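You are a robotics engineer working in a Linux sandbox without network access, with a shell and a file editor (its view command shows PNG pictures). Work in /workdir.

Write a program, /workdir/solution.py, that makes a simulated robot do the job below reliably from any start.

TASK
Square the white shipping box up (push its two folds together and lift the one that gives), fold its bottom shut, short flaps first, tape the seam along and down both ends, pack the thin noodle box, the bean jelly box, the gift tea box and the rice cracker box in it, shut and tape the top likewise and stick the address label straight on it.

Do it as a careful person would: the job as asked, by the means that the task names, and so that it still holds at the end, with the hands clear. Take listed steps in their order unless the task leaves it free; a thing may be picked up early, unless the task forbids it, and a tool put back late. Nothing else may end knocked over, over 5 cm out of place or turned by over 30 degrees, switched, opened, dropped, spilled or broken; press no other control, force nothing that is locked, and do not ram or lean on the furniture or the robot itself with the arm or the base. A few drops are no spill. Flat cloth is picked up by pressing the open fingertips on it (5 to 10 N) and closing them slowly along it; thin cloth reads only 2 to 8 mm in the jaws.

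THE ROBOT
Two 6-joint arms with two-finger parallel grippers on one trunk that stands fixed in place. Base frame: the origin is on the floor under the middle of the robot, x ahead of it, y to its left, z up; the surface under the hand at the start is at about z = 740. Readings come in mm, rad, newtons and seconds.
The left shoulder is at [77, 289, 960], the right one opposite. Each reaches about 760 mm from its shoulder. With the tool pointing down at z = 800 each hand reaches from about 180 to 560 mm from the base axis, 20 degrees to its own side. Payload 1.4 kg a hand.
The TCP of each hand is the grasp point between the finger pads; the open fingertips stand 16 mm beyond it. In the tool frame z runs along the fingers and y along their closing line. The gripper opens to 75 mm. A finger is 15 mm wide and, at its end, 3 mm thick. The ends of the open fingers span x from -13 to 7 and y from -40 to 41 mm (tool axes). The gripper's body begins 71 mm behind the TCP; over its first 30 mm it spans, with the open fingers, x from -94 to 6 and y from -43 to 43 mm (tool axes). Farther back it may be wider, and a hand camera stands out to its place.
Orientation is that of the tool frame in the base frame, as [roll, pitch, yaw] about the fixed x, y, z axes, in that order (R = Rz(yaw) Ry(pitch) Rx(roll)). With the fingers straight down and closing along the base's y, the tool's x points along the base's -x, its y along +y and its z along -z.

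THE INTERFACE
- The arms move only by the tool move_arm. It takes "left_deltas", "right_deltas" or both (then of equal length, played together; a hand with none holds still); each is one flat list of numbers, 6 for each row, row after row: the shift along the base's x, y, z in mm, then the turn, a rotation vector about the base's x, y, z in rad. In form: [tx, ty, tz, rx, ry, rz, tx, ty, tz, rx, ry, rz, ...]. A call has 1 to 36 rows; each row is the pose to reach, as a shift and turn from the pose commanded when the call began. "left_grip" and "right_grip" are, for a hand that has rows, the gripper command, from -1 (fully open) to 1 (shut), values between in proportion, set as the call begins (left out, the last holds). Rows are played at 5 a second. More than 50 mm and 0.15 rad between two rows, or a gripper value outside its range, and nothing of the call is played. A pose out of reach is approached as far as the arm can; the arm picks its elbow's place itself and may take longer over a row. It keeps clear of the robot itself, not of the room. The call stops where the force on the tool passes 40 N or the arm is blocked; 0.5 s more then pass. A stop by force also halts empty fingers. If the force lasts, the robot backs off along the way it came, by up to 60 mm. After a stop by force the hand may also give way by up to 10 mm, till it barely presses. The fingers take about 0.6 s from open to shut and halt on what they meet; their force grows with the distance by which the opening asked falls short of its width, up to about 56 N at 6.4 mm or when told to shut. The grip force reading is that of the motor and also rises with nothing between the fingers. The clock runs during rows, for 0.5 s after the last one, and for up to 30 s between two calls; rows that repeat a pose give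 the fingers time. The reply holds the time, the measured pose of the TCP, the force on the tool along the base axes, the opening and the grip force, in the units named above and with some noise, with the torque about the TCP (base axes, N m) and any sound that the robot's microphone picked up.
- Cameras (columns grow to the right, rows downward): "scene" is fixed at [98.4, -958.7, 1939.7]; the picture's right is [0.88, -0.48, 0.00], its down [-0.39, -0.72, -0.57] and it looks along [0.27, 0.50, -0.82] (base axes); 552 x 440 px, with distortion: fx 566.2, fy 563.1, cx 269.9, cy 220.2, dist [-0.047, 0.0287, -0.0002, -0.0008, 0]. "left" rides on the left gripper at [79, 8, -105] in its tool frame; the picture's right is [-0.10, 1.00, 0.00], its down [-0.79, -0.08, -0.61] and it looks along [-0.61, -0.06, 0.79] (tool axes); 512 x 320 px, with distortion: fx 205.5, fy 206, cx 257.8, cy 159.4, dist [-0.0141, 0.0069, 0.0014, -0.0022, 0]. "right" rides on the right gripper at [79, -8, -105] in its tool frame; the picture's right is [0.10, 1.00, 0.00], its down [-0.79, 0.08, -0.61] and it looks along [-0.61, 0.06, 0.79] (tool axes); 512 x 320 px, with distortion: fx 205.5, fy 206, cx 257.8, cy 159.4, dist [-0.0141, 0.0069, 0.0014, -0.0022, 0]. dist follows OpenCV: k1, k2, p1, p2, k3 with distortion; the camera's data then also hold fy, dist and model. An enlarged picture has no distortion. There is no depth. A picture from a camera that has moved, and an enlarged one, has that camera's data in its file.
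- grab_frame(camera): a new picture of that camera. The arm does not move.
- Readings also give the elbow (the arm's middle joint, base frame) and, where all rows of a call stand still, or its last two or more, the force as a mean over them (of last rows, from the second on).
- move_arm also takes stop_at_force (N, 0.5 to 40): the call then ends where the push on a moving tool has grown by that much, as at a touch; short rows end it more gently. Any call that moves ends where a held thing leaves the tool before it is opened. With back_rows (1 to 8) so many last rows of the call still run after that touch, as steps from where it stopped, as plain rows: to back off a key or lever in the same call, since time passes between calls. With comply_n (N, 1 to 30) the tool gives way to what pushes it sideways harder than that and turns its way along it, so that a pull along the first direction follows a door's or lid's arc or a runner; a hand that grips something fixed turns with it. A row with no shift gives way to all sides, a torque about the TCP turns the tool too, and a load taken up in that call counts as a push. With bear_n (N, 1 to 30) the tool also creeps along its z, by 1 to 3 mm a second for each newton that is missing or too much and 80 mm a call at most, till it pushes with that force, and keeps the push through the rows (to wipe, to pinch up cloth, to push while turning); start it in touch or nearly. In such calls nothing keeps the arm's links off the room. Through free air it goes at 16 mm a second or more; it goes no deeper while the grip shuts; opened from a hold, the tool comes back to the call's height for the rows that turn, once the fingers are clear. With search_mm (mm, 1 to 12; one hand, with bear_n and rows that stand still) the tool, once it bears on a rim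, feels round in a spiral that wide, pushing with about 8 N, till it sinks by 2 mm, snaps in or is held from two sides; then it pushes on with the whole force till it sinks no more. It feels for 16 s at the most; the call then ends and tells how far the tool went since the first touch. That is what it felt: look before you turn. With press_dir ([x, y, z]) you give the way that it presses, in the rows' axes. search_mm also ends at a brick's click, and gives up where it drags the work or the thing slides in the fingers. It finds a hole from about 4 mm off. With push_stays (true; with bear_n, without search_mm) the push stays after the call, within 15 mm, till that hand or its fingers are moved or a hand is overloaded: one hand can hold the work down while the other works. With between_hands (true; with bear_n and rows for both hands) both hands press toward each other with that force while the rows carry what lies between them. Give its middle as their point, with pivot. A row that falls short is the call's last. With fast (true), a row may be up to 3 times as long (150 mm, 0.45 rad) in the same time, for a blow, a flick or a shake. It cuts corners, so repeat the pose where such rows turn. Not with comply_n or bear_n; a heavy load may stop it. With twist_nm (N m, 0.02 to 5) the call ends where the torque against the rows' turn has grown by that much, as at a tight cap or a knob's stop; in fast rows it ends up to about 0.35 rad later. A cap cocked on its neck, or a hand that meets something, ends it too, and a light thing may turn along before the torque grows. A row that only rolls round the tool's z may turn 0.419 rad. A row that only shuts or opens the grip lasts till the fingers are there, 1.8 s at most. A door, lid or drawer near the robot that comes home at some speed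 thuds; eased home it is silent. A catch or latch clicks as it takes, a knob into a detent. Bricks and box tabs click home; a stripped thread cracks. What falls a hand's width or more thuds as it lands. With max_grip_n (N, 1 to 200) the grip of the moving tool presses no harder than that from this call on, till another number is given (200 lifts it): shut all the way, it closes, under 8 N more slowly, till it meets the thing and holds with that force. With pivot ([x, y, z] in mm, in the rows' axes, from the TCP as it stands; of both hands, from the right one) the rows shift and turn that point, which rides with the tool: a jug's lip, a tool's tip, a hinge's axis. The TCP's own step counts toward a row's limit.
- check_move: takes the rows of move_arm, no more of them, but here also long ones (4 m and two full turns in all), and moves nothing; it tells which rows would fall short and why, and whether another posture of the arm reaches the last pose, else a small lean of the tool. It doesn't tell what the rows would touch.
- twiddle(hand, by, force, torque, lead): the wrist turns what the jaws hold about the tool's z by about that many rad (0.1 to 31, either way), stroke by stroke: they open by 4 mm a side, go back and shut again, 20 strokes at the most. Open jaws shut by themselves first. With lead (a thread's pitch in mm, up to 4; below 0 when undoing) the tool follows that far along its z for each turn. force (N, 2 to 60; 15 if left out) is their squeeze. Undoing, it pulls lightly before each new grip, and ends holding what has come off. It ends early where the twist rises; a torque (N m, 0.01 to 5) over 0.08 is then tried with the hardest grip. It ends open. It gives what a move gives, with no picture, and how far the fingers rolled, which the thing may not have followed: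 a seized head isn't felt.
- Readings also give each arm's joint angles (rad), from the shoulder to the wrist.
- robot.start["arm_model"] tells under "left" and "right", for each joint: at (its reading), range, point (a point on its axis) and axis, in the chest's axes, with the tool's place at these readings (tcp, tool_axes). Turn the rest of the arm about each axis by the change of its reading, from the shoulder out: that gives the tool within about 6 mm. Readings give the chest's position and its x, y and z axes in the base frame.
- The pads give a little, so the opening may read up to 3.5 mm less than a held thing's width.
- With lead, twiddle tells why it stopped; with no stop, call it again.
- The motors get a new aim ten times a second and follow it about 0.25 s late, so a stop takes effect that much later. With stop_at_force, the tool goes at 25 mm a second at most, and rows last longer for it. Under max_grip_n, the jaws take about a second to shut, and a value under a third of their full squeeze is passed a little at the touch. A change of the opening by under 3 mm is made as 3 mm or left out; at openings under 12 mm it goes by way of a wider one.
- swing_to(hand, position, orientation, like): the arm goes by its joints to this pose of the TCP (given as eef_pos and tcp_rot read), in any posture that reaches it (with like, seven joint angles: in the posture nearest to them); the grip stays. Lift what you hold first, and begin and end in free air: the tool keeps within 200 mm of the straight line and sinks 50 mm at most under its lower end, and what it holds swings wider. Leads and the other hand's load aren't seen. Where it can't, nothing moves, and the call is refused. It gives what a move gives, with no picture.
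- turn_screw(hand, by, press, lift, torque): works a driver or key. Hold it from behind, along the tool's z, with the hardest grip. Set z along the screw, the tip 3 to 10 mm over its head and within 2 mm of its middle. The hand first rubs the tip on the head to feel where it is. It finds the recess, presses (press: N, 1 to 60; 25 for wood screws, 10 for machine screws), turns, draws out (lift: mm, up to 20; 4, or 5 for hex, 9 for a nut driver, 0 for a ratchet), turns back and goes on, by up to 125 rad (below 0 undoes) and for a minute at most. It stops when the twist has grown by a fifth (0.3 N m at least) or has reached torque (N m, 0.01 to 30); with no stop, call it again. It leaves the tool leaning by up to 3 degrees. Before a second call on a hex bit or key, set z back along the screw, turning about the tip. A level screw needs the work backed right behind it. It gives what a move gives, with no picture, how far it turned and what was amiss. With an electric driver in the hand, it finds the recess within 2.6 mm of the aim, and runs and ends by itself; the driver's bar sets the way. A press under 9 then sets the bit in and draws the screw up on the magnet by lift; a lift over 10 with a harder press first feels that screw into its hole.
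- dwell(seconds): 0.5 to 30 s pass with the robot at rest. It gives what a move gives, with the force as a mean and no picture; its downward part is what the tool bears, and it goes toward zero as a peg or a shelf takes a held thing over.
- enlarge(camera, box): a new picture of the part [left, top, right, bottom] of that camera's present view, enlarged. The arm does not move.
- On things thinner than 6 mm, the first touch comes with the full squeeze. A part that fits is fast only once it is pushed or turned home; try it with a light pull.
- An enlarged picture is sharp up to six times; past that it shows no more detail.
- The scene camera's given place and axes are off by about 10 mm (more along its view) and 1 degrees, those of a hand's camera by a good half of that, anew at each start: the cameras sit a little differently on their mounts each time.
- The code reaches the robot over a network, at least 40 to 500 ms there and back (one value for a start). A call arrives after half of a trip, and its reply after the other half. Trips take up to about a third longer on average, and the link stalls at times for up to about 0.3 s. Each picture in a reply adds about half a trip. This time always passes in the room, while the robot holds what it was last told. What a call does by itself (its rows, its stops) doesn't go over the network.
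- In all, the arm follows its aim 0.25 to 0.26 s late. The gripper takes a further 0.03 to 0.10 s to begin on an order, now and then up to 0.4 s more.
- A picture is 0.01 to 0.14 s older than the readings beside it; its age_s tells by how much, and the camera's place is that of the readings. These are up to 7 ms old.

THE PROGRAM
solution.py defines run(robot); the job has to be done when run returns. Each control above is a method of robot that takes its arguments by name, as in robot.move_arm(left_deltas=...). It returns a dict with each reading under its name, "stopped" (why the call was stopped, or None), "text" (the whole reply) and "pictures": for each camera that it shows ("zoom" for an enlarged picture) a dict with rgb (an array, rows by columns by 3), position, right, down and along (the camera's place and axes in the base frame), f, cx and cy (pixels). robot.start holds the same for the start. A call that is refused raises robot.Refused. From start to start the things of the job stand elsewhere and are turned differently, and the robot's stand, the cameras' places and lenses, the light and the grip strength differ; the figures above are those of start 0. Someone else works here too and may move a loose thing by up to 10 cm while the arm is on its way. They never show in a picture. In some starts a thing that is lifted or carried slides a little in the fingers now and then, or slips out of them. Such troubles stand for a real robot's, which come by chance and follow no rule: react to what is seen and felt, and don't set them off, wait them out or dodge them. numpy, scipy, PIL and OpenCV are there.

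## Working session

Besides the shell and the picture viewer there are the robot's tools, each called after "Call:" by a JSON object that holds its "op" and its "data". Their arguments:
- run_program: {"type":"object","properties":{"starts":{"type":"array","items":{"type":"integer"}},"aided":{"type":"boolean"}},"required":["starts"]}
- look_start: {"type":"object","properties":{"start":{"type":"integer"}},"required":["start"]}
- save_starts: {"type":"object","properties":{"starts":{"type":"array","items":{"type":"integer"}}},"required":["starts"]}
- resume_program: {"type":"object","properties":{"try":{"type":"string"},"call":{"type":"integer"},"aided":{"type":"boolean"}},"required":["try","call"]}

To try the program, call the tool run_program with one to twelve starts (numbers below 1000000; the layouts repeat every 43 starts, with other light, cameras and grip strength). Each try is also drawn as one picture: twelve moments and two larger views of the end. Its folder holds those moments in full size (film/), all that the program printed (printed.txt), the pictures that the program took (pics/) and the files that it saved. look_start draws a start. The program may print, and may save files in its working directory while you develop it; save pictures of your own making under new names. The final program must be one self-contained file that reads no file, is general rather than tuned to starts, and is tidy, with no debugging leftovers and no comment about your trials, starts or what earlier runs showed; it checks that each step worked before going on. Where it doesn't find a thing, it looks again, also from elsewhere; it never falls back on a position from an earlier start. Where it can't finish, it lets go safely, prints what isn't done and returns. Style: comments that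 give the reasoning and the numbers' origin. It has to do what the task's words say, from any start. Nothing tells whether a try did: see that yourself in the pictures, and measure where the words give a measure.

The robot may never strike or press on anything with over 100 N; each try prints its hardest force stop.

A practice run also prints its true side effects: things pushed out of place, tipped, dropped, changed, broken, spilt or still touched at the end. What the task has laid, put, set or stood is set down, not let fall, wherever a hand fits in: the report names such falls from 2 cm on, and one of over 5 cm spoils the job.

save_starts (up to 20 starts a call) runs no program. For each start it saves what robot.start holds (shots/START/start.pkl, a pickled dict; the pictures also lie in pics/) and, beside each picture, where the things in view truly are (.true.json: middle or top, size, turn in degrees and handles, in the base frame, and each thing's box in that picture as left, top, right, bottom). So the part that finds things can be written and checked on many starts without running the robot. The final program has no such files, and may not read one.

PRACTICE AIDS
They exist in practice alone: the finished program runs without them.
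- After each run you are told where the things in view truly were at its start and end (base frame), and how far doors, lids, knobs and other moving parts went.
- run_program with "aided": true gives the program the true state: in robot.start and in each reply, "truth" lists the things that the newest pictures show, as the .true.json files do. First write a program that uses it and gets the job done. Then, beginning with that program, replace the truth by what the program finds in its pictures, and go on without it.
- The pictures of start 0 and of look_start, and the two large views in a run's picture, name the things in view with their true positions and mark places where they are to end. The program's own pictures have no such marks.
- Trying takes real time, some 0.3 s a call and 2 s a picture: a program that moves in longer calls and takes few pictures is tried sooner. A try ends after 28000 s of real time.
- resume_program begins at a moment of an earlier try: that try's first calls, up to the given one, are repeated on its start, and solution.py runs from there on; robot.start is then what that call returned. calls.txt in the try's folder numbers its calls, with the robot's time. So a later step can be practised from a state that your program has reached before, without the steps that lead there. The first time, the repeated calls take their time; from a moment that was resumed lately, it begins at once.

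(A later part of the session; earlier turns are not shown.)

```bash
cd /workdir && ls && cat core.py
```

```text
__pycache__
cal0.pkl
cal1.pkl
cal7.pkl
calib.py
calib2.py
calib3.py
col.py
core.py
core_old.py
dev.py
dry.py
dv.py
edge.py
gr2.py
gun.py
gunreach.py
job.py
job2.py
kin.py
layouts.py
mkcal.py
mont.py
off.py
pics
r.sh
reach.py
rect.py
runs
shots
solution.py
st.py
start0
t1.py
t2.py
t3.py
t4.py
top.py
v
import numpy as np
import cv2
from scipy.ndimage import gaussian_filter, map_coordinates
from scipy.optimize import least_squares
from scipy.spatial.transform import Rotation

HANDS = ('left', 'right')
X, Y, Z = np.eye(3)
TABLE = 740.0
TIP = 16.0                      # the fingertips stand this far beyond the TCP


class Trouble(Exception):
    """A step did not work and cannot be mended."""


def vec(*a):
    return np.array(a, float)


def unit(v):
    v = np.asarray(v, float)
    return v / np.linalg.norm(v)


def cross(a, b):
    return np.array([a[1] * b[2] - a[2] * b[1], a[2] * b[0] - a[0] * b[2], a[0] * b[1] - a[1] * b[0]])


def sind(a):
    return np.sin(np.radians(a))


def cosd(a):
    return np.cos(np.radians(a))


def wrap(a, period=360.0):
    return (a + period / 2) % period - period / 2


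def heading(v):
    return float(np.degrees(np.arctan2(v[1], v[0])))


def rot(axis, angle):
    """Rotation matrix about a unit axis, angle in rad."""
    x, y, z = axis
    c, s = np.cos(angle), np.sin(angle)
    k = 1 - c
    return np.array([[c + x * x * k, x * y * k - z * s, x * z * k + y * s],
                     [y * x * k + z * s, c + y * y * k, y * z * k - x * s],
                     [z * x * k - y * s, z * y * k + x * s, c + z * z * k]])


def turn(axis, degrees):
    return rot(axis, np.radians(degrees))


def expm(v):
    n = np.linalg.norm(v)
    return np.eye(3) if n < 1e-12 else rot(np.asarray(v) / n, n)


def logm(R):
    v = vec(R[2, 1] - R[1, 2], R[0, 2] - R[2, 0], R[1, 0] - R[0, 1]) / 2
    s, c = np.linalg.norm(v), (np.trace(R) - 1) / 2
    if c < -0.9:
        return Rotation.from_matrix(R).as_rotvec()
    return v if s < 1e-9 else v * np.arctan2(s, c) / s


def tool(z, x=None, y=None):
    """Tool orientation with the fingers along z and its x (or y) as near to the given one as can be."""
    z = unit(z)
    x = cross(y, z) if x is None else np.asarray(x, float)
    x = unit(x - z * (x @ z))
    return np.c_[x, cross(z, x), z]


def by_tip(p, R):
    """TCP pose that puts the fingertips at p."""
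    return np.asarray(p, float) - TIP * R[:, 2], R


def between(a, b, s):
    return a[0] + (b[0] - a[0]) * s, expm(s * logm(b[1] @ a[1].T)) @ a[1]


# ---------------------------------------------------------------- the arms

class Arm:
    """Kinematics of one arm: as the motors read it, and as it truly stands."""
    JOINTS = [0, 1, 3, 4, 5, 6]                         # the third reading is a fixed dummy
    MASS = (1.24, 0.85, 0.46, 0.35, 0.7)                # kg, upper arm to gripper: rough, they only scale the sag
    SAG = np.radians([0, 0.045, 0.03, 0.42, 0.7, 0])    # rad per N m of gravity, measured with the hand cameras

    STIFF = vec(80, 80, 80, 12, 12, 12)                 # N m per rad by which a joint lags its command

    def __init__(self, model, chest):
        self.at = np.array(model['at'])[self.JOINTS]
        self.range = np.array(model['range'])[self.JOINTS]
        self.point = np.array(model['point'])[self.JOINTS] + chest
        self.axis = np.array([unit(a) for a in np.array(model['axis'])[self.JOINTS]])
        self.tcp = np.array(model['tcp']) + chest
        self.axes = Rotation.from_matrix(np.array(model['tool_axes']).T).as_matrix()
        self.base = self.point[0]
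        # Joint zeros (6, rad), tilt (2, rad) and shift (3, mm) of the foot, shift (3, mm) and turn (3, rad) of the camera.
        self.error = np.zeros(17)
        self.load = (0.0, np.zeros(3))                  # weight (N) and centre (tool axes) of what the hand holds
        self.works_at = TIP * Z                         # the point (tool axes) with which the hand pushes

    def chain(self, q):
        """TCP, tool axes, and each joint's point and axis for these joint angles."""
        R, t, points, axes = np.eye(3), np.zeros(3), [], []
        for p, a, d in zip(self.point, self.axis, q - self.at):
            points.append(R @ p + t)
            axes.append(R @ a)
            step = rot(a, d)
            t = t + R @ (p - step @ p)
            R = R @ step
        return R @ self.tcp + t, R @ self.axes, np.array(points), np.array(axes)

    def sag(self, q):
        p, R, points, axes = self.chain(q)
        centres = np.vstack([(points[1:5] + points[2:6]) / 2, p + R @ vec(-40, 0, -100)])
        out = np.zeros(6)
        for i in range(1, 5):
            moment = (centres[i - 1:] - points[i]).T @ self.MASS[i - 1:]
            moment += (p + R @ self.load[1] - points[i]) * self.load[0] / 9.81
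            out[i] = self.SAG[i] * (axes[i] @ cross(moment, -Z)) * 9.81e-3
        return out

    def command(self, q, push):
        """The pose to command so that the soft joints stand at q while they bear the load and push with this force."""
        p, R, points, axes = self.chain(q)
        torque = (np.cross(axes, p + R @ self.works_at - points) @ push
                  + np.cross(axes, p + R @ self.load[1] - points) @ Z * self.load[0]) / 1000
        return self.chain(np.clip(q + torque / self.STIFF, self.range[:, 0] + 0.004, self.range[:, 1] - 0.004))[:2]

    def foot(self, error):
        R = expm(vec(error[6], error[7], 0))
        return self.base - R @ self.base + error[8:11], R

    def true_pose(self, q, error=None, sag=None):
        error = self.error if error is None else error
        p, R = self.chain(q + error[:6] + (self.sag(q) if sag is None else sag))[:2]
        t, F = self.foot(error)
        return F @ p + t, F @ R

    def solve(self, pose, q, steps=40):
        """Joint angles for a pose as the motors would read it, and by how much they miss it (mm)."""
        q = np.array(q, float)
        for _ in range(steps):
            p, R, points, axes = self.chain(q)
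            miss = np.r_[pose[0] - p, 200 * logm(pose[1] @ R.T)]        # a rad counts as 200 mm, the hand's length
            if miss @ miss < 0.01:
                break
            J = np.vstack([np.cross(axes, p - points).T, 200 * axes.T])
            step = np.linalg.solve(J.T @ J + 30 * np.eye(6), J.T @ miss)
            step *= min(1.0, 0.5 / np.abs(step).max())
            new = np.clip(q + step, self.range[:, 0] - 0.3, self.range[:, 1] + 0.3)
            if np.abs(new - q).max() < 1e-4:
                break
            q = new
        return q, float(np.linalg.norm(miss))

    def readings_for(self, pose, q):
        """Joint readings at which the tool truly has this pose, and the room left (rad; below 0: out of reach)."""
        t, F = self.foot(self.error)
        true, miss = self.solve((F.T @ (pose[0] - t), F.T @ pose[1]), q + self.error[:6])
        q = true - self.error[:6] - self.sag(true)
        room = min((q - self.range[:, 0]).min(), (self.range[:, 1] - q).min())
        return q, room if miss < 1 else min(room, -miss / 200)

    def posture(self, pose):
        """As readings_for, starting from an elbow-up posture that faces the pose."""
        wrist = pose[0] + pose[1] @ vec(-44, 0, -166)
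        swing = np.radians(heading(wrist - self.base)) * self.axis[0, 2]
        return self.readings_for(pose, vec(swing, 0.5, 1.3, 0.7, 1.57, 0))


class Robot:
    """Moves the hands in true coordinates, and keeps track of what they were told."""

    def __init__(self, robot):
        self.robot = robot
        self.now = dict(robot.start)
        self.arm = {h: Arm(robot.start['arm_model'][h], np.array(robot.start['chest position'])) for h in HANDS}
        self.aim = {h: self.joints(h) for h in HANDS}            # commanded joint angles
        self.told = {h: self.read_pose(h) for h in HANDS}        # commanded pose, in the motors' terms
        self.push = {h: np.zeros(3) for h in HANDS}              # commanded push
        self.scene_error = np.zeros(6)

    def call(self, name, **args):
        reply = getattr(self.robot, name)(**args)
        self.now.update(reply)
        return reply

    def joints(self, h):
        return np.array(self.now[h + '_joint angles'])[Arm.JOINTS]

    def read_pose(self, h):
        return np.array(self.now[h + '_eef_pos']), Rotation.from_euler('xyz', self.now[h + '_tcp_rot']).as_matrix()

    def pose(self, h):
        """Where the TCP truly is."""
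        return self.arm[h].true_pose(self.joints(h))

    def goal(self, h):
        """Where the TCP would truly be if it followed its command."""
        return self.arm[h].true_pose(self.aim[h])

    def tip(self, h):
        p, R = self.pose(h)
        return p + TIP * R[:, 2]

    def gap(self, h):
        return self.now[h + '_finger_gap']

    def force(self, h):
        return np.array(self.now[h + '_ft_force'])

    def play(self, tracks, grip=None, **options):
        """Plays rows of (joint readings, push). Returns why it stopped, or None."""
        poses = {h: [self.told[h]] for h in tracks}
        for k in range(max(len(t) for t in tracks.values())):
            step = {h: (poses[h][-1], self.arm[h].command(*t[min(k, len(t) - 1)])) for h, t in tracks.items()}
            parts = 1 + int(max(max(np.linalg.norm(a[0] - b[0]) / 48, np.linalg.norm(logm(a[1] @ b[1].T)) / 0.145)
                                for a, b in step.values()))         # a row may be 50 mm and 0.15 rad long
            for h, (a, b) in step.items():
                poses[h] += [between(a, b, (i + 1) / parts) for i in range(parts)]
        for first in range(1, len(next(iter(poses.values()))), 36):
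            args = dict(options)
            for h in poses:
                p0, R0 = self.told[h]
                rows = poses[h][first:first + 36]
                args[h + '_deltas'] = [float(x) for p, R in rows for x in np.r_[p - p0, logm(R @ R0.T)]]
                self.told[h] = rows[-1]
                if grip and h in grip and first == 1:
                    args[h + '_grip'] = float(grip[h])
            reply = self.call('move_arm', **args)
            short = [line for line in reply['text'].split('\n') if 'out of reach' in line]
            if reply['stopped'] or short:
                for h in poses:
                    self.aim[h], self.push[h], self.told[h] = self.joints(h), np.zeros(3), self.read_pose(h)
                return reply['stopped'] or short[0]
        for h, t in tracks.items():
            self.aim[h], self.push[h] = t[-1]
        return None

    def reach(self, h, pose, q):
        q, room = self.arm[h].readings_for(pose, q)
        if room < -0.06:
            raise Trouble(f'the {h} hand cannot reach {np.round(pose[0])} ({room:.2f}, {np.round(q, 2).tolist()})')
        return np.clip(q, self.arm[h].range[:, 0] + 0.004, self.arm[h].range[:, 1] - 0.004)

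    def room(self, h, poses):
        """The least room (rad) that the joints have along these poses."""
        q, least = self.arm[h].posture(poses[0])
        for pose in poses[1:]:
            if least < -0.3:
                break
            q, room = self.arm[h].readings_for(pose, q)
            least = min(least, room)
        return least

    def choose(self, h, way, options, enough=0.15):
        """The first of the options for which the poses way(*option) are well in reach, else the one nearest to it."""
        best = None
        for option in options:
            room = self.room(h, way(*option))
            if room >= enough:
                return option
            if best is None or room > best[0]:
                best = room, option
        return best[1]

    def move(self, left=None, right=None, speed=150, spin=0.6, hold=0, grip=None, **options):
        """Straight lines through poses (place, axes and, if given, a push in N), both hands in step.

        speed is in mm/s and spin in rad/s; a push changes by 12 N a second at most."""
        ways = {h: w if isinstance(w, list) else [w] for h, w in zip(HANDS, (left, right)) if w is not None}
        legs = max(len(w) for w in ways.values())
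        for h, w in ways.items():
            w = [(*pose, np.zeros(3))[:3] for pose in w]
            ways[h] = [(*self.goal(h), self.push[h])] + w + [w[-1]] * (legs - len(w))
        tracks = {h: [(self.aim[h], self.push[h])] for h in ways}
        for k in range(legs):
            time = max(max(np.linalg.norm(w[k + 1][0] - w[k][0]) / speed + np.linalg.norm(w[k + 1][2] - w[k][2]) / 12,
                           np.linalg.norm(logm(w[k + 1][1] @ w[k][1].T)) / spin) for w in ways.values())
            n = max(1, int(np.ceil(time * 5 - 0.05)))               # five rows a second
            for h, w in ways.items():
                for s in np.arange(1, n + 1) / n:
                    q = self.reach(h, between(w[k], w[k + 1], s), tracks[h][-1][0])
                    tracks[h].append((q, w[k][2] + (w[k + 1][2] - w[k][2]) * s))
        return self.play({h: t[1:] + t[-1:] * hold for h, t in tracks.items()}, grip, **options)

    def swing(self, left=None, right=None, speed=220, spin=0.7, grip=None):
        """Goes to a pose by the joints, which gets round the wrist's limits."""
        tracks = {}
        for h, pose in zip(HANDS, (left, right)):
            if pose is None:
                continue
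            arm, start, n = self.arm[h], self.aim[h], 4
            end, room = arm.posture(pose)
            if room < 0:
                raise Trouble(f'the {h} hand cannot reach {np.round(pose[0])} ({room:.2f}, {np.round(end, 2).tolist()})')
            while True:
                rows = [arm.chain(start + (end - start) * i / n)[:2] for i in range(n + 1)]
                load = 5 * max(max(np.linalg.norm(a[0] - b[0]) / speed, np.linalg.norm(logm(a[1] @ b[1].T)) / spin)
                               for a, b in zip(rows, rows[1:]))
                if load <= 1:
                    break
                n = int(n * load) + 1
            tracks[h] = [(start + (end - start) * (i + 1) / n, np.zeros(3)) for i in range(n)]
        return self.play(tracks, grip)

    def settle(self, left=None, right=None, within=1.2, tries=3):
        """In free air: makes up for the joints' friction, which leaves the tool some mm short of its command."""
        want = {h: self.reach(h, p, self.aim[h]) for h, p in zip(HANDS, (left, right)) if p is not None}
        for _ in range(tries):
            tracks = {h: [(self.aim[h] + np.clip(q - self.joints(h), -0.03, 0.03), np.zeros(3))] for h, q in want.items()
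                      if np.linalg.norm(self.arm[h].true_pose(q)[0] - self.pose(h)[0]) > within}
            if not tracks:
                break
            self.play(tracks)

    def grip(self, h, value, rows=4, **options):
        return self.play({h: [(self.aim[h], self.push[h])] * rows}, {h: value}, **options)
```

```bash
cd /workdir && cat dv.py job.py gun.py job2.py solution.py dry.py r.sh
```

```text
"""development wrapper: logging, shots, checkpoints, truth"""
from core import *
import pickle, os, glob
np.set_printoptions(precision=1,suppress=True,linewidth=220)
_log=[None]
def log(*a):
    if _log[0] is None: _log[0]=open('log.txt','a')
    print(*a,file=_log[0],flush=True)
class Dev(Robot):
    def __init__(s,robot,state=None):
        s.shots=0
        if state is None:
            s.calls=0; s.truth={}; Robot.__init__(s,robot); s.see(robot.start); s.scene=robot.start['pictures']['scene']
        else:
            s.__dict__.update(pickle.load(open(state,'rb'))); s.robot=robot; s.shots=0
            s.__dict__.setdefault('push',{h:np.zeros(3) for h in HANDS})
            for a in s.arm.values(): a.__dict__.setdefault('load',(0.,np.zeros(3))); a.__dict__.setdefault('works_at',TIP*Z)
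    def see(s,r):
        for t in r.get('truth') or []: s.truth[t['name'].replace('white shipping ','')]=t
    def call(s,name,**a):
        r=Robot.call(s,name,**a); s.calls+=1; s.see(r); [log('   ~',l,'call',s.calls) for l in r['text'].split('\n') if l.startswith('heard')]; return r
    def save(s,name):
        pickle.dump({k:v for k,v in s.__dict__.items() if k!='robot'},open(name+'.ck','wb')); log('## checkpoint',name,'call',s.calls)
    def play(s,tracks,grip=None,**o):
        why=Robot.play(s,tracks,grip,**o)
        if why: log('   !',why[:170])
        if why and not o: raise Trouble(why)
        return why
    def rep(s,tag='',hs=HANDS):
        for h in ([hs] if isinstance(hs,str) else hs):
            p,R=s.pose(h); g,G=s.goal(h)
            log(f"{tag} t={s.now['clock']} {h[0]} tip={s.tip(h)} e={p-g} er={np.degrees(logm(R@G.T))} F={s.force(h)} g={s.gap(h)}")
    def shot(s,cam='scene',box=None,tag=''):
        r=s.call('enlarge',camera=cam,box=[int(x) for x in box]) if box is not None else s.call('grab_frame',camera=cam)
        pic=dict(r['pictures']['zoom' if box is not None else cam]); pic['cam']=cam; pic['tag']=tag
        pic['state']={k:v for k,v in s.now.items() if k!='pictures'}; pic['truth']=dict(s.truth)
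        pickle.dump(pic,open(f'shot{s.shots:03d}.pkl','wb')); s.shots+=1
        return pic
    def look(s,p,size=300,tag=''):
        c=s.scene; d=np.array(p)-c['position']; z=d@c['along']; u=c['cx']+c['f']*(d@c['right'])/z; v=c['cy']+c['f']*(d@c['down'])/z; k=size/2*c['f']/z
        return s.shot('scene',[max(0,u-k*1.25),max(0,v-k),min(552,u+k*1.25),min(440,v+k)],tag)
    def angles(s,tag=''):
        fresh={t['name'].replace('white shipping ','') for t in s.now.get('truth') or []}
        log('   ang',tag,' '.join(f"{k.replace('box ','').replace(' flap','').replace(' bottom','B').replace(' top','T').replace(' wall','W')}={t['now']:.0f}" for k,t in sorted(s.truth.items()) if 'now' in t and k in fresh),
            *[(k,t.get('centre',t.get('top')),t['yaw'],t.get('tilt')) for k,t in s.truth.items() if k in fresh and k=='box'])
    def load_cal(s,n):
        for h,e in pickle.load(open(f'/workdir/cal{n}.pkl','rb')).items(): s.arm[h].error=e
from dv import *
LONG, WIDE, HIGH, FLAP, CARD = 240.0, 170.0, 101.0, 86.0, 3.5

def leaning(u, along, out):
    """Fingers down, their flat faces square to u, leaning toward u by `along` and away from the robot by `out` degrees."""
    v = cross(Z, u)
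    return turn(v, -along) @ turn(u, out) @ tool(-Z, -v)

def poking(toward, lean, swing):
    """Fingers leaning `lean` degrees, their tips' edge level, pointing `toward` but turned `swing` degrees away from the robot."""
    away = cross(Z, toward) * np.sign(cross(Z, toward)[0])
    ahead = cosd(swing) * toward + sind(swing) * away
    return tool(sind(lean) * ahead - cosd(lean) * Z, sind(swing) * toward - cosd(swing) * away)

class Job(Dev):
    def flat(self):
        T={t['name'].replace('white shipping ',''):t for t in self.now['truth']}; P=[]
        for k,at in (('box',0),('box left wall',-35),('box back wall',170),('box right wall',205)):
            if k in T: P.append((at,vec(*T[k]['centre'][:2],TABLE)))
        if 'box inside' in T: u=turn(Z,T['box inside']['yaw'])[:,0]
        elif 'box' in T: u=turn(Z,T['box']['yaw'])[:,0]
        else: u=cross(Z,unit(vec(*[T[k] for k in T if 'wall' in k][0]['axis'])*[1,1,0]))
        return np.mean([p-at*u for at,p in P],0),u
    def shear(self):
        T={t['name'].replace('white shipping ',''):t for t in self.now['truth']}
        for k in ('box left wall','box right wall'):
            if k in T: return T[k]['now']
        return round(180-T['box back wall']['now'],1) if 'box back wall' in T else -1
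    def walls(self):
        """centre, u, shear from the truth"""
        self.shot(); T=self.truth; fresh={t['name'].replace('white shipping ','') for t in self.now['truth']}
        if not {'box left wall','box right wall'}<=fresh: log('   stale walls',fresh)
        a,c=vec(*T['box left wall']['centre']),vec(*T['box right wall']['centre']); self.angles()
        log('   walls',(a+c)/2,round(heading(c-a),1),T['box left wall']['now'],T['box left wall']['axis'])
        return (a+c)/2, unit((c-a)*[1,1,0]), T['box left wall']['now']

    def slide(self, to, yaw):
        for _ in range(3):
            O, u = self.flat()
            if np.linalg.norm(O - to) < 8 and abs(heading(u) - yaw) < 3:
                break
            at = lambda O, u, up, push: (*by_tip(O + 85 * u + (13 + up) * Z, leaning(u, 0, 0) @ turn(Z, 90)), push)
            u2 = turn(Z, yaw)[:, 0]
            drag = 2.5 * unit(to - O)
            self.swing(right=at(O, u, 70, 0)[:2], grip={'right': -1})
            self.move(right=[at(O, u, 10, 0 * Z), at(O, u, -2, -4 * Z)], speed=60); self.rep('pressed','right')
            self.move(right=[at(O, u, -2, drag - 4 * Z), at(to, u2, -2, drag - 4 * Z)], speed=60); self.rep('dragged','right'); self.shot(); log('slid', self.flat()[0] - O, to - O, heading(self.flat()[1]) - yaw)
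            self.move(right=[at(to, u2, 0, 0 * Z), at(to, u2, 60, 0 * Z)], speed=60)
            self.shot(); log('slid', self.flat()[0] - to, heading(self.flat()[1]) - yaw)

    def square(self):
        O, u = self.flat()
        v = cross(Z, u)

        def stop(lean, swing, shift=0.0, up=0.0, push=0.0):
            R = poking(u, lean, swing)
            return (*by_tip(O + (shift - LONG / 2 - 3) * u + up * Z, R), push * u - ((2 + push / 5) * Z if up <= 0 else 0))

        def fold(angle, lean, swing, shift=0.0, off=0.0, push=0.0, up=0.0):
            steep = np.interp(angle, [2, 70, 90, 110], [1, 35, 60, 75])
            out = cosd(steep) * u + sind(steep) * Z
            corner = O + (shift + LONG / 2 + WIDE * cosd(angle) + 3) * u + (2.5 + WIDE * sind(angle) + up) * Z
            return (*by_tip(corner + off * out, poking(-u, lean, swing)), -push * out)

        first = self.choose('left', lambda a, o: [stop(a, o, -10, 60), stop(a, o, 15)], [(30, 0), (32, 25), (32, 45), (38, 25), (38, 45)])
        shift, last = 0, 0
        lean = self.choose('right', lambda a, o: [fold(2, a, o, 0, 12), fold(50, a, o, shift / 3), fold(90, a, o, shift), fold(140, a, o, shift)],
                           [(20, 0), (24, 30), (28, 50), (34, 60), (40, 65)])
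        log('first',first,'shift',shift,last,'lean',lean)
        self.swing(left=stop(*first, -10, 90), right=fold(2, *lean, off=9, up=90), grip={'left': 1, 'right': 1})
        span = lambda: np.linalg.norm(self.tip('right') - self.tip('left'))
        for higher in (8.6, 7.8, 9.2, 8.4):
            self.move(left=stop(*first, -10, 20), right=fold(2, *lean, off=9, up=12))
            self.move(left=stop(*first, -10, -1), right=fold(2, *lean, off=9, up=-13), speed=40); self.rep('down')
            hinge = self.tip('right')[2] + higher
            up = hinge - TABLE - 8.4
            for _ in range(8):
                self.move(right=fold(2, *lean, off=6, up=up), speed=40)
                miss = hinge - self.tip('right')[2]
                if abs(miss) < 0.5:
                    break
                up += 0.8 * miss
            log('hinge',hinge,_,miss,up)
            self.move(left=stop(*first, 14, -1), speed=20); self.rep('touch')
            O = O + 5 * u
            self.move(left=stop(*first, 0, -1, 5), right=fold(2, *lean, push=5, up=up))
            self.move(left=stop(*first, 0, -1, 11), right=fold(5, *lean, push=11), hold=1)
            flat = span(); gave = 0
            if flat > 390:
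                self.move(left=[stop(*first, 0, -1, p) for p in (22, 22, 22, 11, 11)],
                          right=[fold(a, *lean, push=p) for a, p in ((7, 22), (17, 22), (17, 22), (20, 11), (36, 11))], speed=50, hold=1)
                gave = flat - span()
            self.shot(); log('push',self.shear(),flat,gave); self.rep('')
            if 10 < gave < 35:
                break
            self.move(left=stop(*first, 0, -2, 3), right=fold(20, *lean, push=3), speed=60)
            self.move(left=stop(*first, -8, 30), right=fold(15, *lean, off=30), speed=40)
            self.shot(); O, u = self.flat()
        else:
            raise Trouble('the carton does not open')
        self.move(left=stop(*first, 0, -2, 5), right=[fold(a, *lean, push=6) for a in (45, 58, 70, 82)], speed=70)
        shift = 0
        self.move(left=stop(*first, 0, -1, 1), right=fold(93, *lean, push=9)); self.rep('90')
        self.move(left=[stop(*first, -12, 15), stop(*first, -45, 90), stop(*first, -160, 170)]); self.walls(); self.save('sq90')
        top = 144
        self.move(right=[fold(a, *lean, shift, push=np.interp(a, [100, 125], [8, 5])) for a in np.linspace(100, top, 5)], speed=60, hold=2); self.rep('top','right'); self.walls()
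        self.move(right=[fold(a, *lean, shift, off=(top - a) / 3.5, push=max(0, (a - 100) / 10)) for a in np.linspace(top - 10, 82, 6)], speed=80)
        self.move(right=fold(82, *lean, shift, off=35))
        return self.walls()

    def tumble(self, c, u, pinch, high, low, to):
        """pinch: (v, z) on the end walls; high/low: heights of the pinch; to: where the pinch ends."""
        v = cross(Z, u)
        mid = c * [1, 1, 0] + pinch[0] * v + (TABLE + pinch[1]) * Z
        end = to * [1, 1, 0] + (TABLE + low) * Z
        side = {'left': -1, 'right': 1}

        def at(h, p, along, out, off=0.0, push=0.0):
            return (*by_tip(p + side[h] * (LONG / 2 + 2 + off) * u, leaning(u, -side[h] * along, out)), -side[h] * push * u)

        lean = {h: self.choose(h, lambda a, o: [at(h, mid + 100 * Z, a, o, 25), at(h, mid, a, o), at(h, end + 15 * Z, a, o, 25)],
                               [(a, o) for o in (0, 15, 30) for a in (38, 48)]) for h in HANDS}
        log('lean',lean)
        both = lambda *args, **kw: {h: [at(h, p, *lean[h], **kw) for p in args] for h in HANDS}
        self.swing(**{h: w[0] for h, w in both(mid + 170 * Z, off=35).items()})
        self.move(**both(mid, off=15))
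        self.move(**both(mid, off=-6), speed=30); self.rep('touch')
        self.move(**both(mid, push=7)); self.rep('pinch')
        top = end + (high - low) * Z
        self.move(**both(mid + (top - mid) * 0.5, push=7), speed=70); self.walls()
        self.move(**both(top, push=7), speed=60, hold=3); self.rep('top'); self.walls()
        self.move(**both(end, push=7), speed=30); self.walls()
        self.move(**both(end, off=0)); self.move(**both(end, off=30), speed=60); self.walls()
from job import *
A=18; GX=-53
GT=np.c_[vec(cosd(A),0,sind(A)),vec(0,-1,0),vec(sind(A),0,-cosd(A))]   # gun axes in tool axes
ROLLER=GT@vec(141.5-GX,-32.5,0)
def gunpose(c,s,lean,F=np.zeros(3)):
    gx=-cosd(lean)*Z-sind(lean)*s; gz=cross(-Z,s); gy=cross(gz,gx)
    R=np.c_[gx,gy,gz]@GT.T
    return c-R@ROLLER,R,F
def fetch(b,at=(460,-657,769),yaw=2):
    G=turn(Z,yaw); c=vec(*at); p=c+G@vec(-58,-18,0)
    R=turn(Z,6)@tool(sind(A)*G[:,0]-cosd(A)*Z,x=G[:,0])
    b.swing(right=(p+130*Z,R),grip={'right':-0.7})
    b.move(right=(p+40*Z,R)); b.settle(right=(p+40*Z,R)); b.move(right=(p+2*Z,R),speed=50)
    b.grip('right',1,6); a=b.arm['right']; a.load=(4.7,GT@vec(80,15,0)); a.works_at=ROLLER
    b.move(right=(p+170*Z,R),speed=80); b.rep('lifted','right')
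from gun import *

class Box:
    """Where the squared carton stands: the middle of its footprint, its long axis (to the right) and the height of its shut flaps."""
    def __init__(self, c, u, top):
        self.c, self.top = vec(c[0], c[1], TABLE), top
        self.u = unit(vec(u[0], u[1], 0)) * (1 if u[1] < 0 else -1)
        self.v = cross(Z, self.u)
    def at(self, along, across=0.0, up=0.0):
        return self.c + along * self.u + across * self.v + (self.top + up) * Z

# The outline of the shut fingers: points on their four edges, from the tip up (tool axes).
FINGERS = np.array([(x, s * (3 + 0.33 * d), TIP - d) for d in range(0, 50, 2) for s in (-1, 1)
                    for x in (6, -np.interp(d, [0, 24, 38, 52], [7, 22, 33, 50]))])

def against(p, n, R, edge):
    """The pose in which the fingers, their tip beside p, touch a wall that faces n and ends at the height `edge`."""
    points = (FINGERS - TIP * Z) @ R.T
    return by_tip(p - (points[points[:, 2] <= edge - p[2]] @ n).min() * n, R)

class Job2(Job):
    def outward(self, h, p, lean, swing=0.0, x=None):
        """Fingers leaning away from the arm's foot, which lengthens its reach."""
        ahead = turn(Z, swing) @ unit((p - self.arm[h].base) * [1, 1, 0])
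        return tool(sind(lean) * ahead - cosd(lean) * Z, -ahead - Z if x is None else x)

    def find_box(self, top):
        self.shot(); T = {t['name'].replace('white shipping ', ''): t for t in self.now['truth']}; self.angles()
        P = lambda k: vec(*T[k]['centre'])
        if 'box left wall' in T and 'box right wall' in T: c, u = (P('box left wall') + P('box right wall')) / 2, P('box right wall') - P('box left wall')
        elif 'box' in T and 'box back wall' in T: c, u = (P('box') + P('box back wall')) / 2, turn(Z, T['box']['yaw'])[:, 0]
        else: c, u = vec(*T['box inside']['top']), turn(Z, T['box inside']['yaw'])[:, 0]
        log('   box', c, round(heading(u), 1))
        return Box(c, u, top)

    def rest(self, left=False, right=False):
        self.swing(left=(vec(330, 250, 1000), tool(-Z + 0.4 * X, -X)) if left else None,
                   right=(vec(330, -560, 1000), tool(-Z + 0.4 * unit(X - Y), Y - X)) if right else None)

    def spin(self, box, to, yaw):
        """Turns the shut box clockwise by about a quarter: the hands push opposite walls, each near the corner that leads."""
        n = max((box.u, box.v, -box.u, -box.v), key=lambda d: d @ turn(Z, 170)[:, 0])
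        half, lever = (LONG / 2 + 2, 55) if abs(n @ box.u) > 0.9 else (WIDE / 2 + 4, 85)
        by = -((heading(n) - yaw) % 180)
        log('spin by', by)
        def at(h, lean, s, off=0.0, up=0.0):
            out = turn(Z, s * by) @ n * (1 if h == 'left' else -1)
            p = box.at(0, 0, -22) + s * (to - box.c) + half * out + lever * cross(out, Z)
            R = self.outward(h, p, lean, x=None if h == 'left' else -out)
            p, R = against(p, out, R, TABLE + box.top)
            return p + off * out + up * Z, R
        steps = np.linspace(0, 1, 7)
        way = lambda h, lean: [at(h, lean, 0, 18, 50), at(h, lean, 0, 18)] + [at(h, lean, s) for s in steps] + [at(h, lean, 1, 18), at(h, lean, 1, 18, 50)]
        ways = {h: way(h, *self.choose(h, lambda a: way(h, a), [(a,) for a in leans])) for h, leans in (('left', (40, 50, 60, 70)), ('right', (0, 10, 20, 30, 40)))}
        self.swing(**{h: w[0] for h, w in ways.items()}, grip={'left': 1, 'right': 1})
        self.move(**{h: w[1:] for h, w in ways.items()}, speed=70)

    def press(self, box, push, up=0.0, across=0.0, along=-55.0):
        R = tool(sind(55) * box.u - cosd(55) * Z, -Z)
        return (*by_tip(box.at(along, across, 4.5 + up), R), -push * Z)

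    def stroke(self, box, end):
        u = box.u
        gun = lambda along, up, lean, push=0 * Z: gunpose(box.at(along, 0, up), u, lean, push)
        self.swing(right=gun(190, -30, 25)[:2]); self.move(right=gun(150, -52, 25), speed=60); self.settle(right=gun(150, -52, 25)[:2])
        self.move(right=gun(134, -52, 25), speed=30)
        self.move(right=[gun(134, -52, 25, -6.5 * u), gun(134, -5, 25, -6.5 * u), gun(134, 8, 25, -4 * u), gun(132, 22, 25, -1 * u)], speed=25)
        self.move(right=[gun(118, 22, 15), gun(108, 17, 10), gun(105, 14, 5, -5 * Z), gun(20, 12, 0, -7 * Z)], speed=35)
        self.move(left=[self.press(box, 0), self.press(box, 0, 50), self.press(box, 0, 60, along=-220)]); self.rest(left=True)
        self.move(right=gun(end, 12, 0, -7 * Z), speed=40)
        for lean in (15, 25, 32, 38):
            self.move(right=gun(end, 12, lean, -6 * Z)); log('lean', lean)
        self.move(right=[gun(end, 12, 35), gun(end, 60, 20), gun(220, 60, 15)], speed=120)

    def lay_gun(self, at=(460, -657, 769), yaw=8):
        G = turn(Z, yaw); p = vec(*at) + G @ vec(-58, -18, 0)
        R = tool(sind(A) * G[:, 0] - cosd(A) * Z, x=G[:, 0])
        self.swing(right=(p + 150 * Z, R)); self.move(right=(p + 25 * Z, R)); self.move(right=(p + 3 * Z, R), speed=40)
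        a = self.arm['right']; a.load = (0.0, 0 * Z); a.works_at = TIP * Z
        self.move(right=(p + 2 * Z, R)); self.grip('right', -0.7); self.move(right=(p + 130 * Z, R))
    def fetch_gun(self):
        self.shot(); t = self.truth['blue tape gun']; log('gun', t['centre'], t['yaw'])
        G = turn(Z, t['yaw']); p = vec(*t['centre'][:2], 769) + G @ vec(-58, -18, 0)
        R = tool(sind(A) * G[:, 0] - cosd(A) * Z, x=G[:, 0])
        self.swing(right=(p + 130 * Z, R), grip={'right': -0.7})
        self.move(right=(p + 40 * Z, R)); self.settle(right=(p + 40 * Z, R)); self.move(right=(p + 2 * Z, R), speed=50)
        self.grip('right', 1, 6); a = self.arm['right']; a.load = (4.7, GT @ vec(80, 15, 0)); a.works_at = ROLLER
        self.move(right=(p + 150 * Z, R), speed=80)
import sys; sys.path.insert(0,'/workdir')
from job2 import *
def run(robot):
    b=Job2(robot,'/workdir/runs/049_start0/gun.ck'); box=Box((374,-279),turn(Z,-94)[:,0],189.5); home=vec(390,-250,740)
    b.move(left=b.press(box,10,along=-70),grip={'left':0.0}); b.move(left=b.press(box,20,along=-65))
    b.stroke(box,-95); b.lay_gun(yaw=12); b.rest(right=True); b.look(box.at(0),450); b.save('strip1')
    for yaw in (90,90):
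        b.spin(b.find_box(189.5),home,yaw); b.look(box.at(0),500)
    b.rest(True,True); box=b.find_box(189.5); b.save('turned')
    b.fetch_gun(); b.swing(left=b.press(box,0,60)[:2],grip={'left':0}); b.move(left=[b.press(box,0),b.press(box,20)],speed=80)
    b.stroke(box,0); b.lay_gun(yaw=12); b.rest(True,True); b.look(box.at(0),450); b.find_box(189.5); b.save('taped')
def DRY():
    L=[Box((374,-279),turn(Z,a)[:,0],189.5) for a in (-94,-5,-90,-90)]; Job2.find_box=lambda s,t:L.pop(0)
"""runs solution.py with perfectly following arms (reach check only); boxes come from solution.DRY (a list) if given"""
import sys,os,numpy as np,traceback
os.chdir('/tmp'); sys.path.insert(0,'/workdir')
import core,dv,pickle
seen=set()
def play(s,tracks,grip=None,**o):
    for h,t in tracks.items():
        s.aim[h],s.push[h]=t[-1]; q=np.zeros(7); q[core.Arm.JOINTS]=t[-1][0]; s.now[h+'_joint angles']=q
        r=s.arm[h].range; Q=np.array([x[0] for x in t]); room=np.minimum(Q-r[:,0],r[:,1]-Q).min(0)
        m=('tight',h,'joint',int(room.argmin()+1),round(float(room.min()),2),str([(f.name,f.lineno) for f in traceback.extract_stack() if 'job' in f.filename or 'solution' in f.filename]))
        if room.min()<0.08 and m not in seen: seen.add(m); print(*m)
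def call(s,name,**a): return s.now
dv.Dev.play=play; dv.Dev.call=call; dv.Dev.shot=lambda *a,**k:None; dv.Dev.save=lambda *a:None; dv._log[0]=open('/dev/null','w')
class R: start=pickle.load(open(f'/workdir/shots/{sys.argv[1] if len(sys.argv)>1 else 0}/start.pkl','rb'))
import solution
if hasattr(solution,'DRY'): solution.DRY()
try: solution.run(R()); print('dry ok')
except Exception as e: print(''.join(traceback.format_exc().split('\n',1)[1:])[-900:])
#!/bin/bash
# last run's log and montage
cd /workdir; d=$(ls -d runs/* | tail -1); cat $d/log.txt | cut -c1-${W:-220}; rm -f v/a.png; python3 mont.py - "${1:--}" ${2:-4} ${3:-400} 2>/dev/null
```

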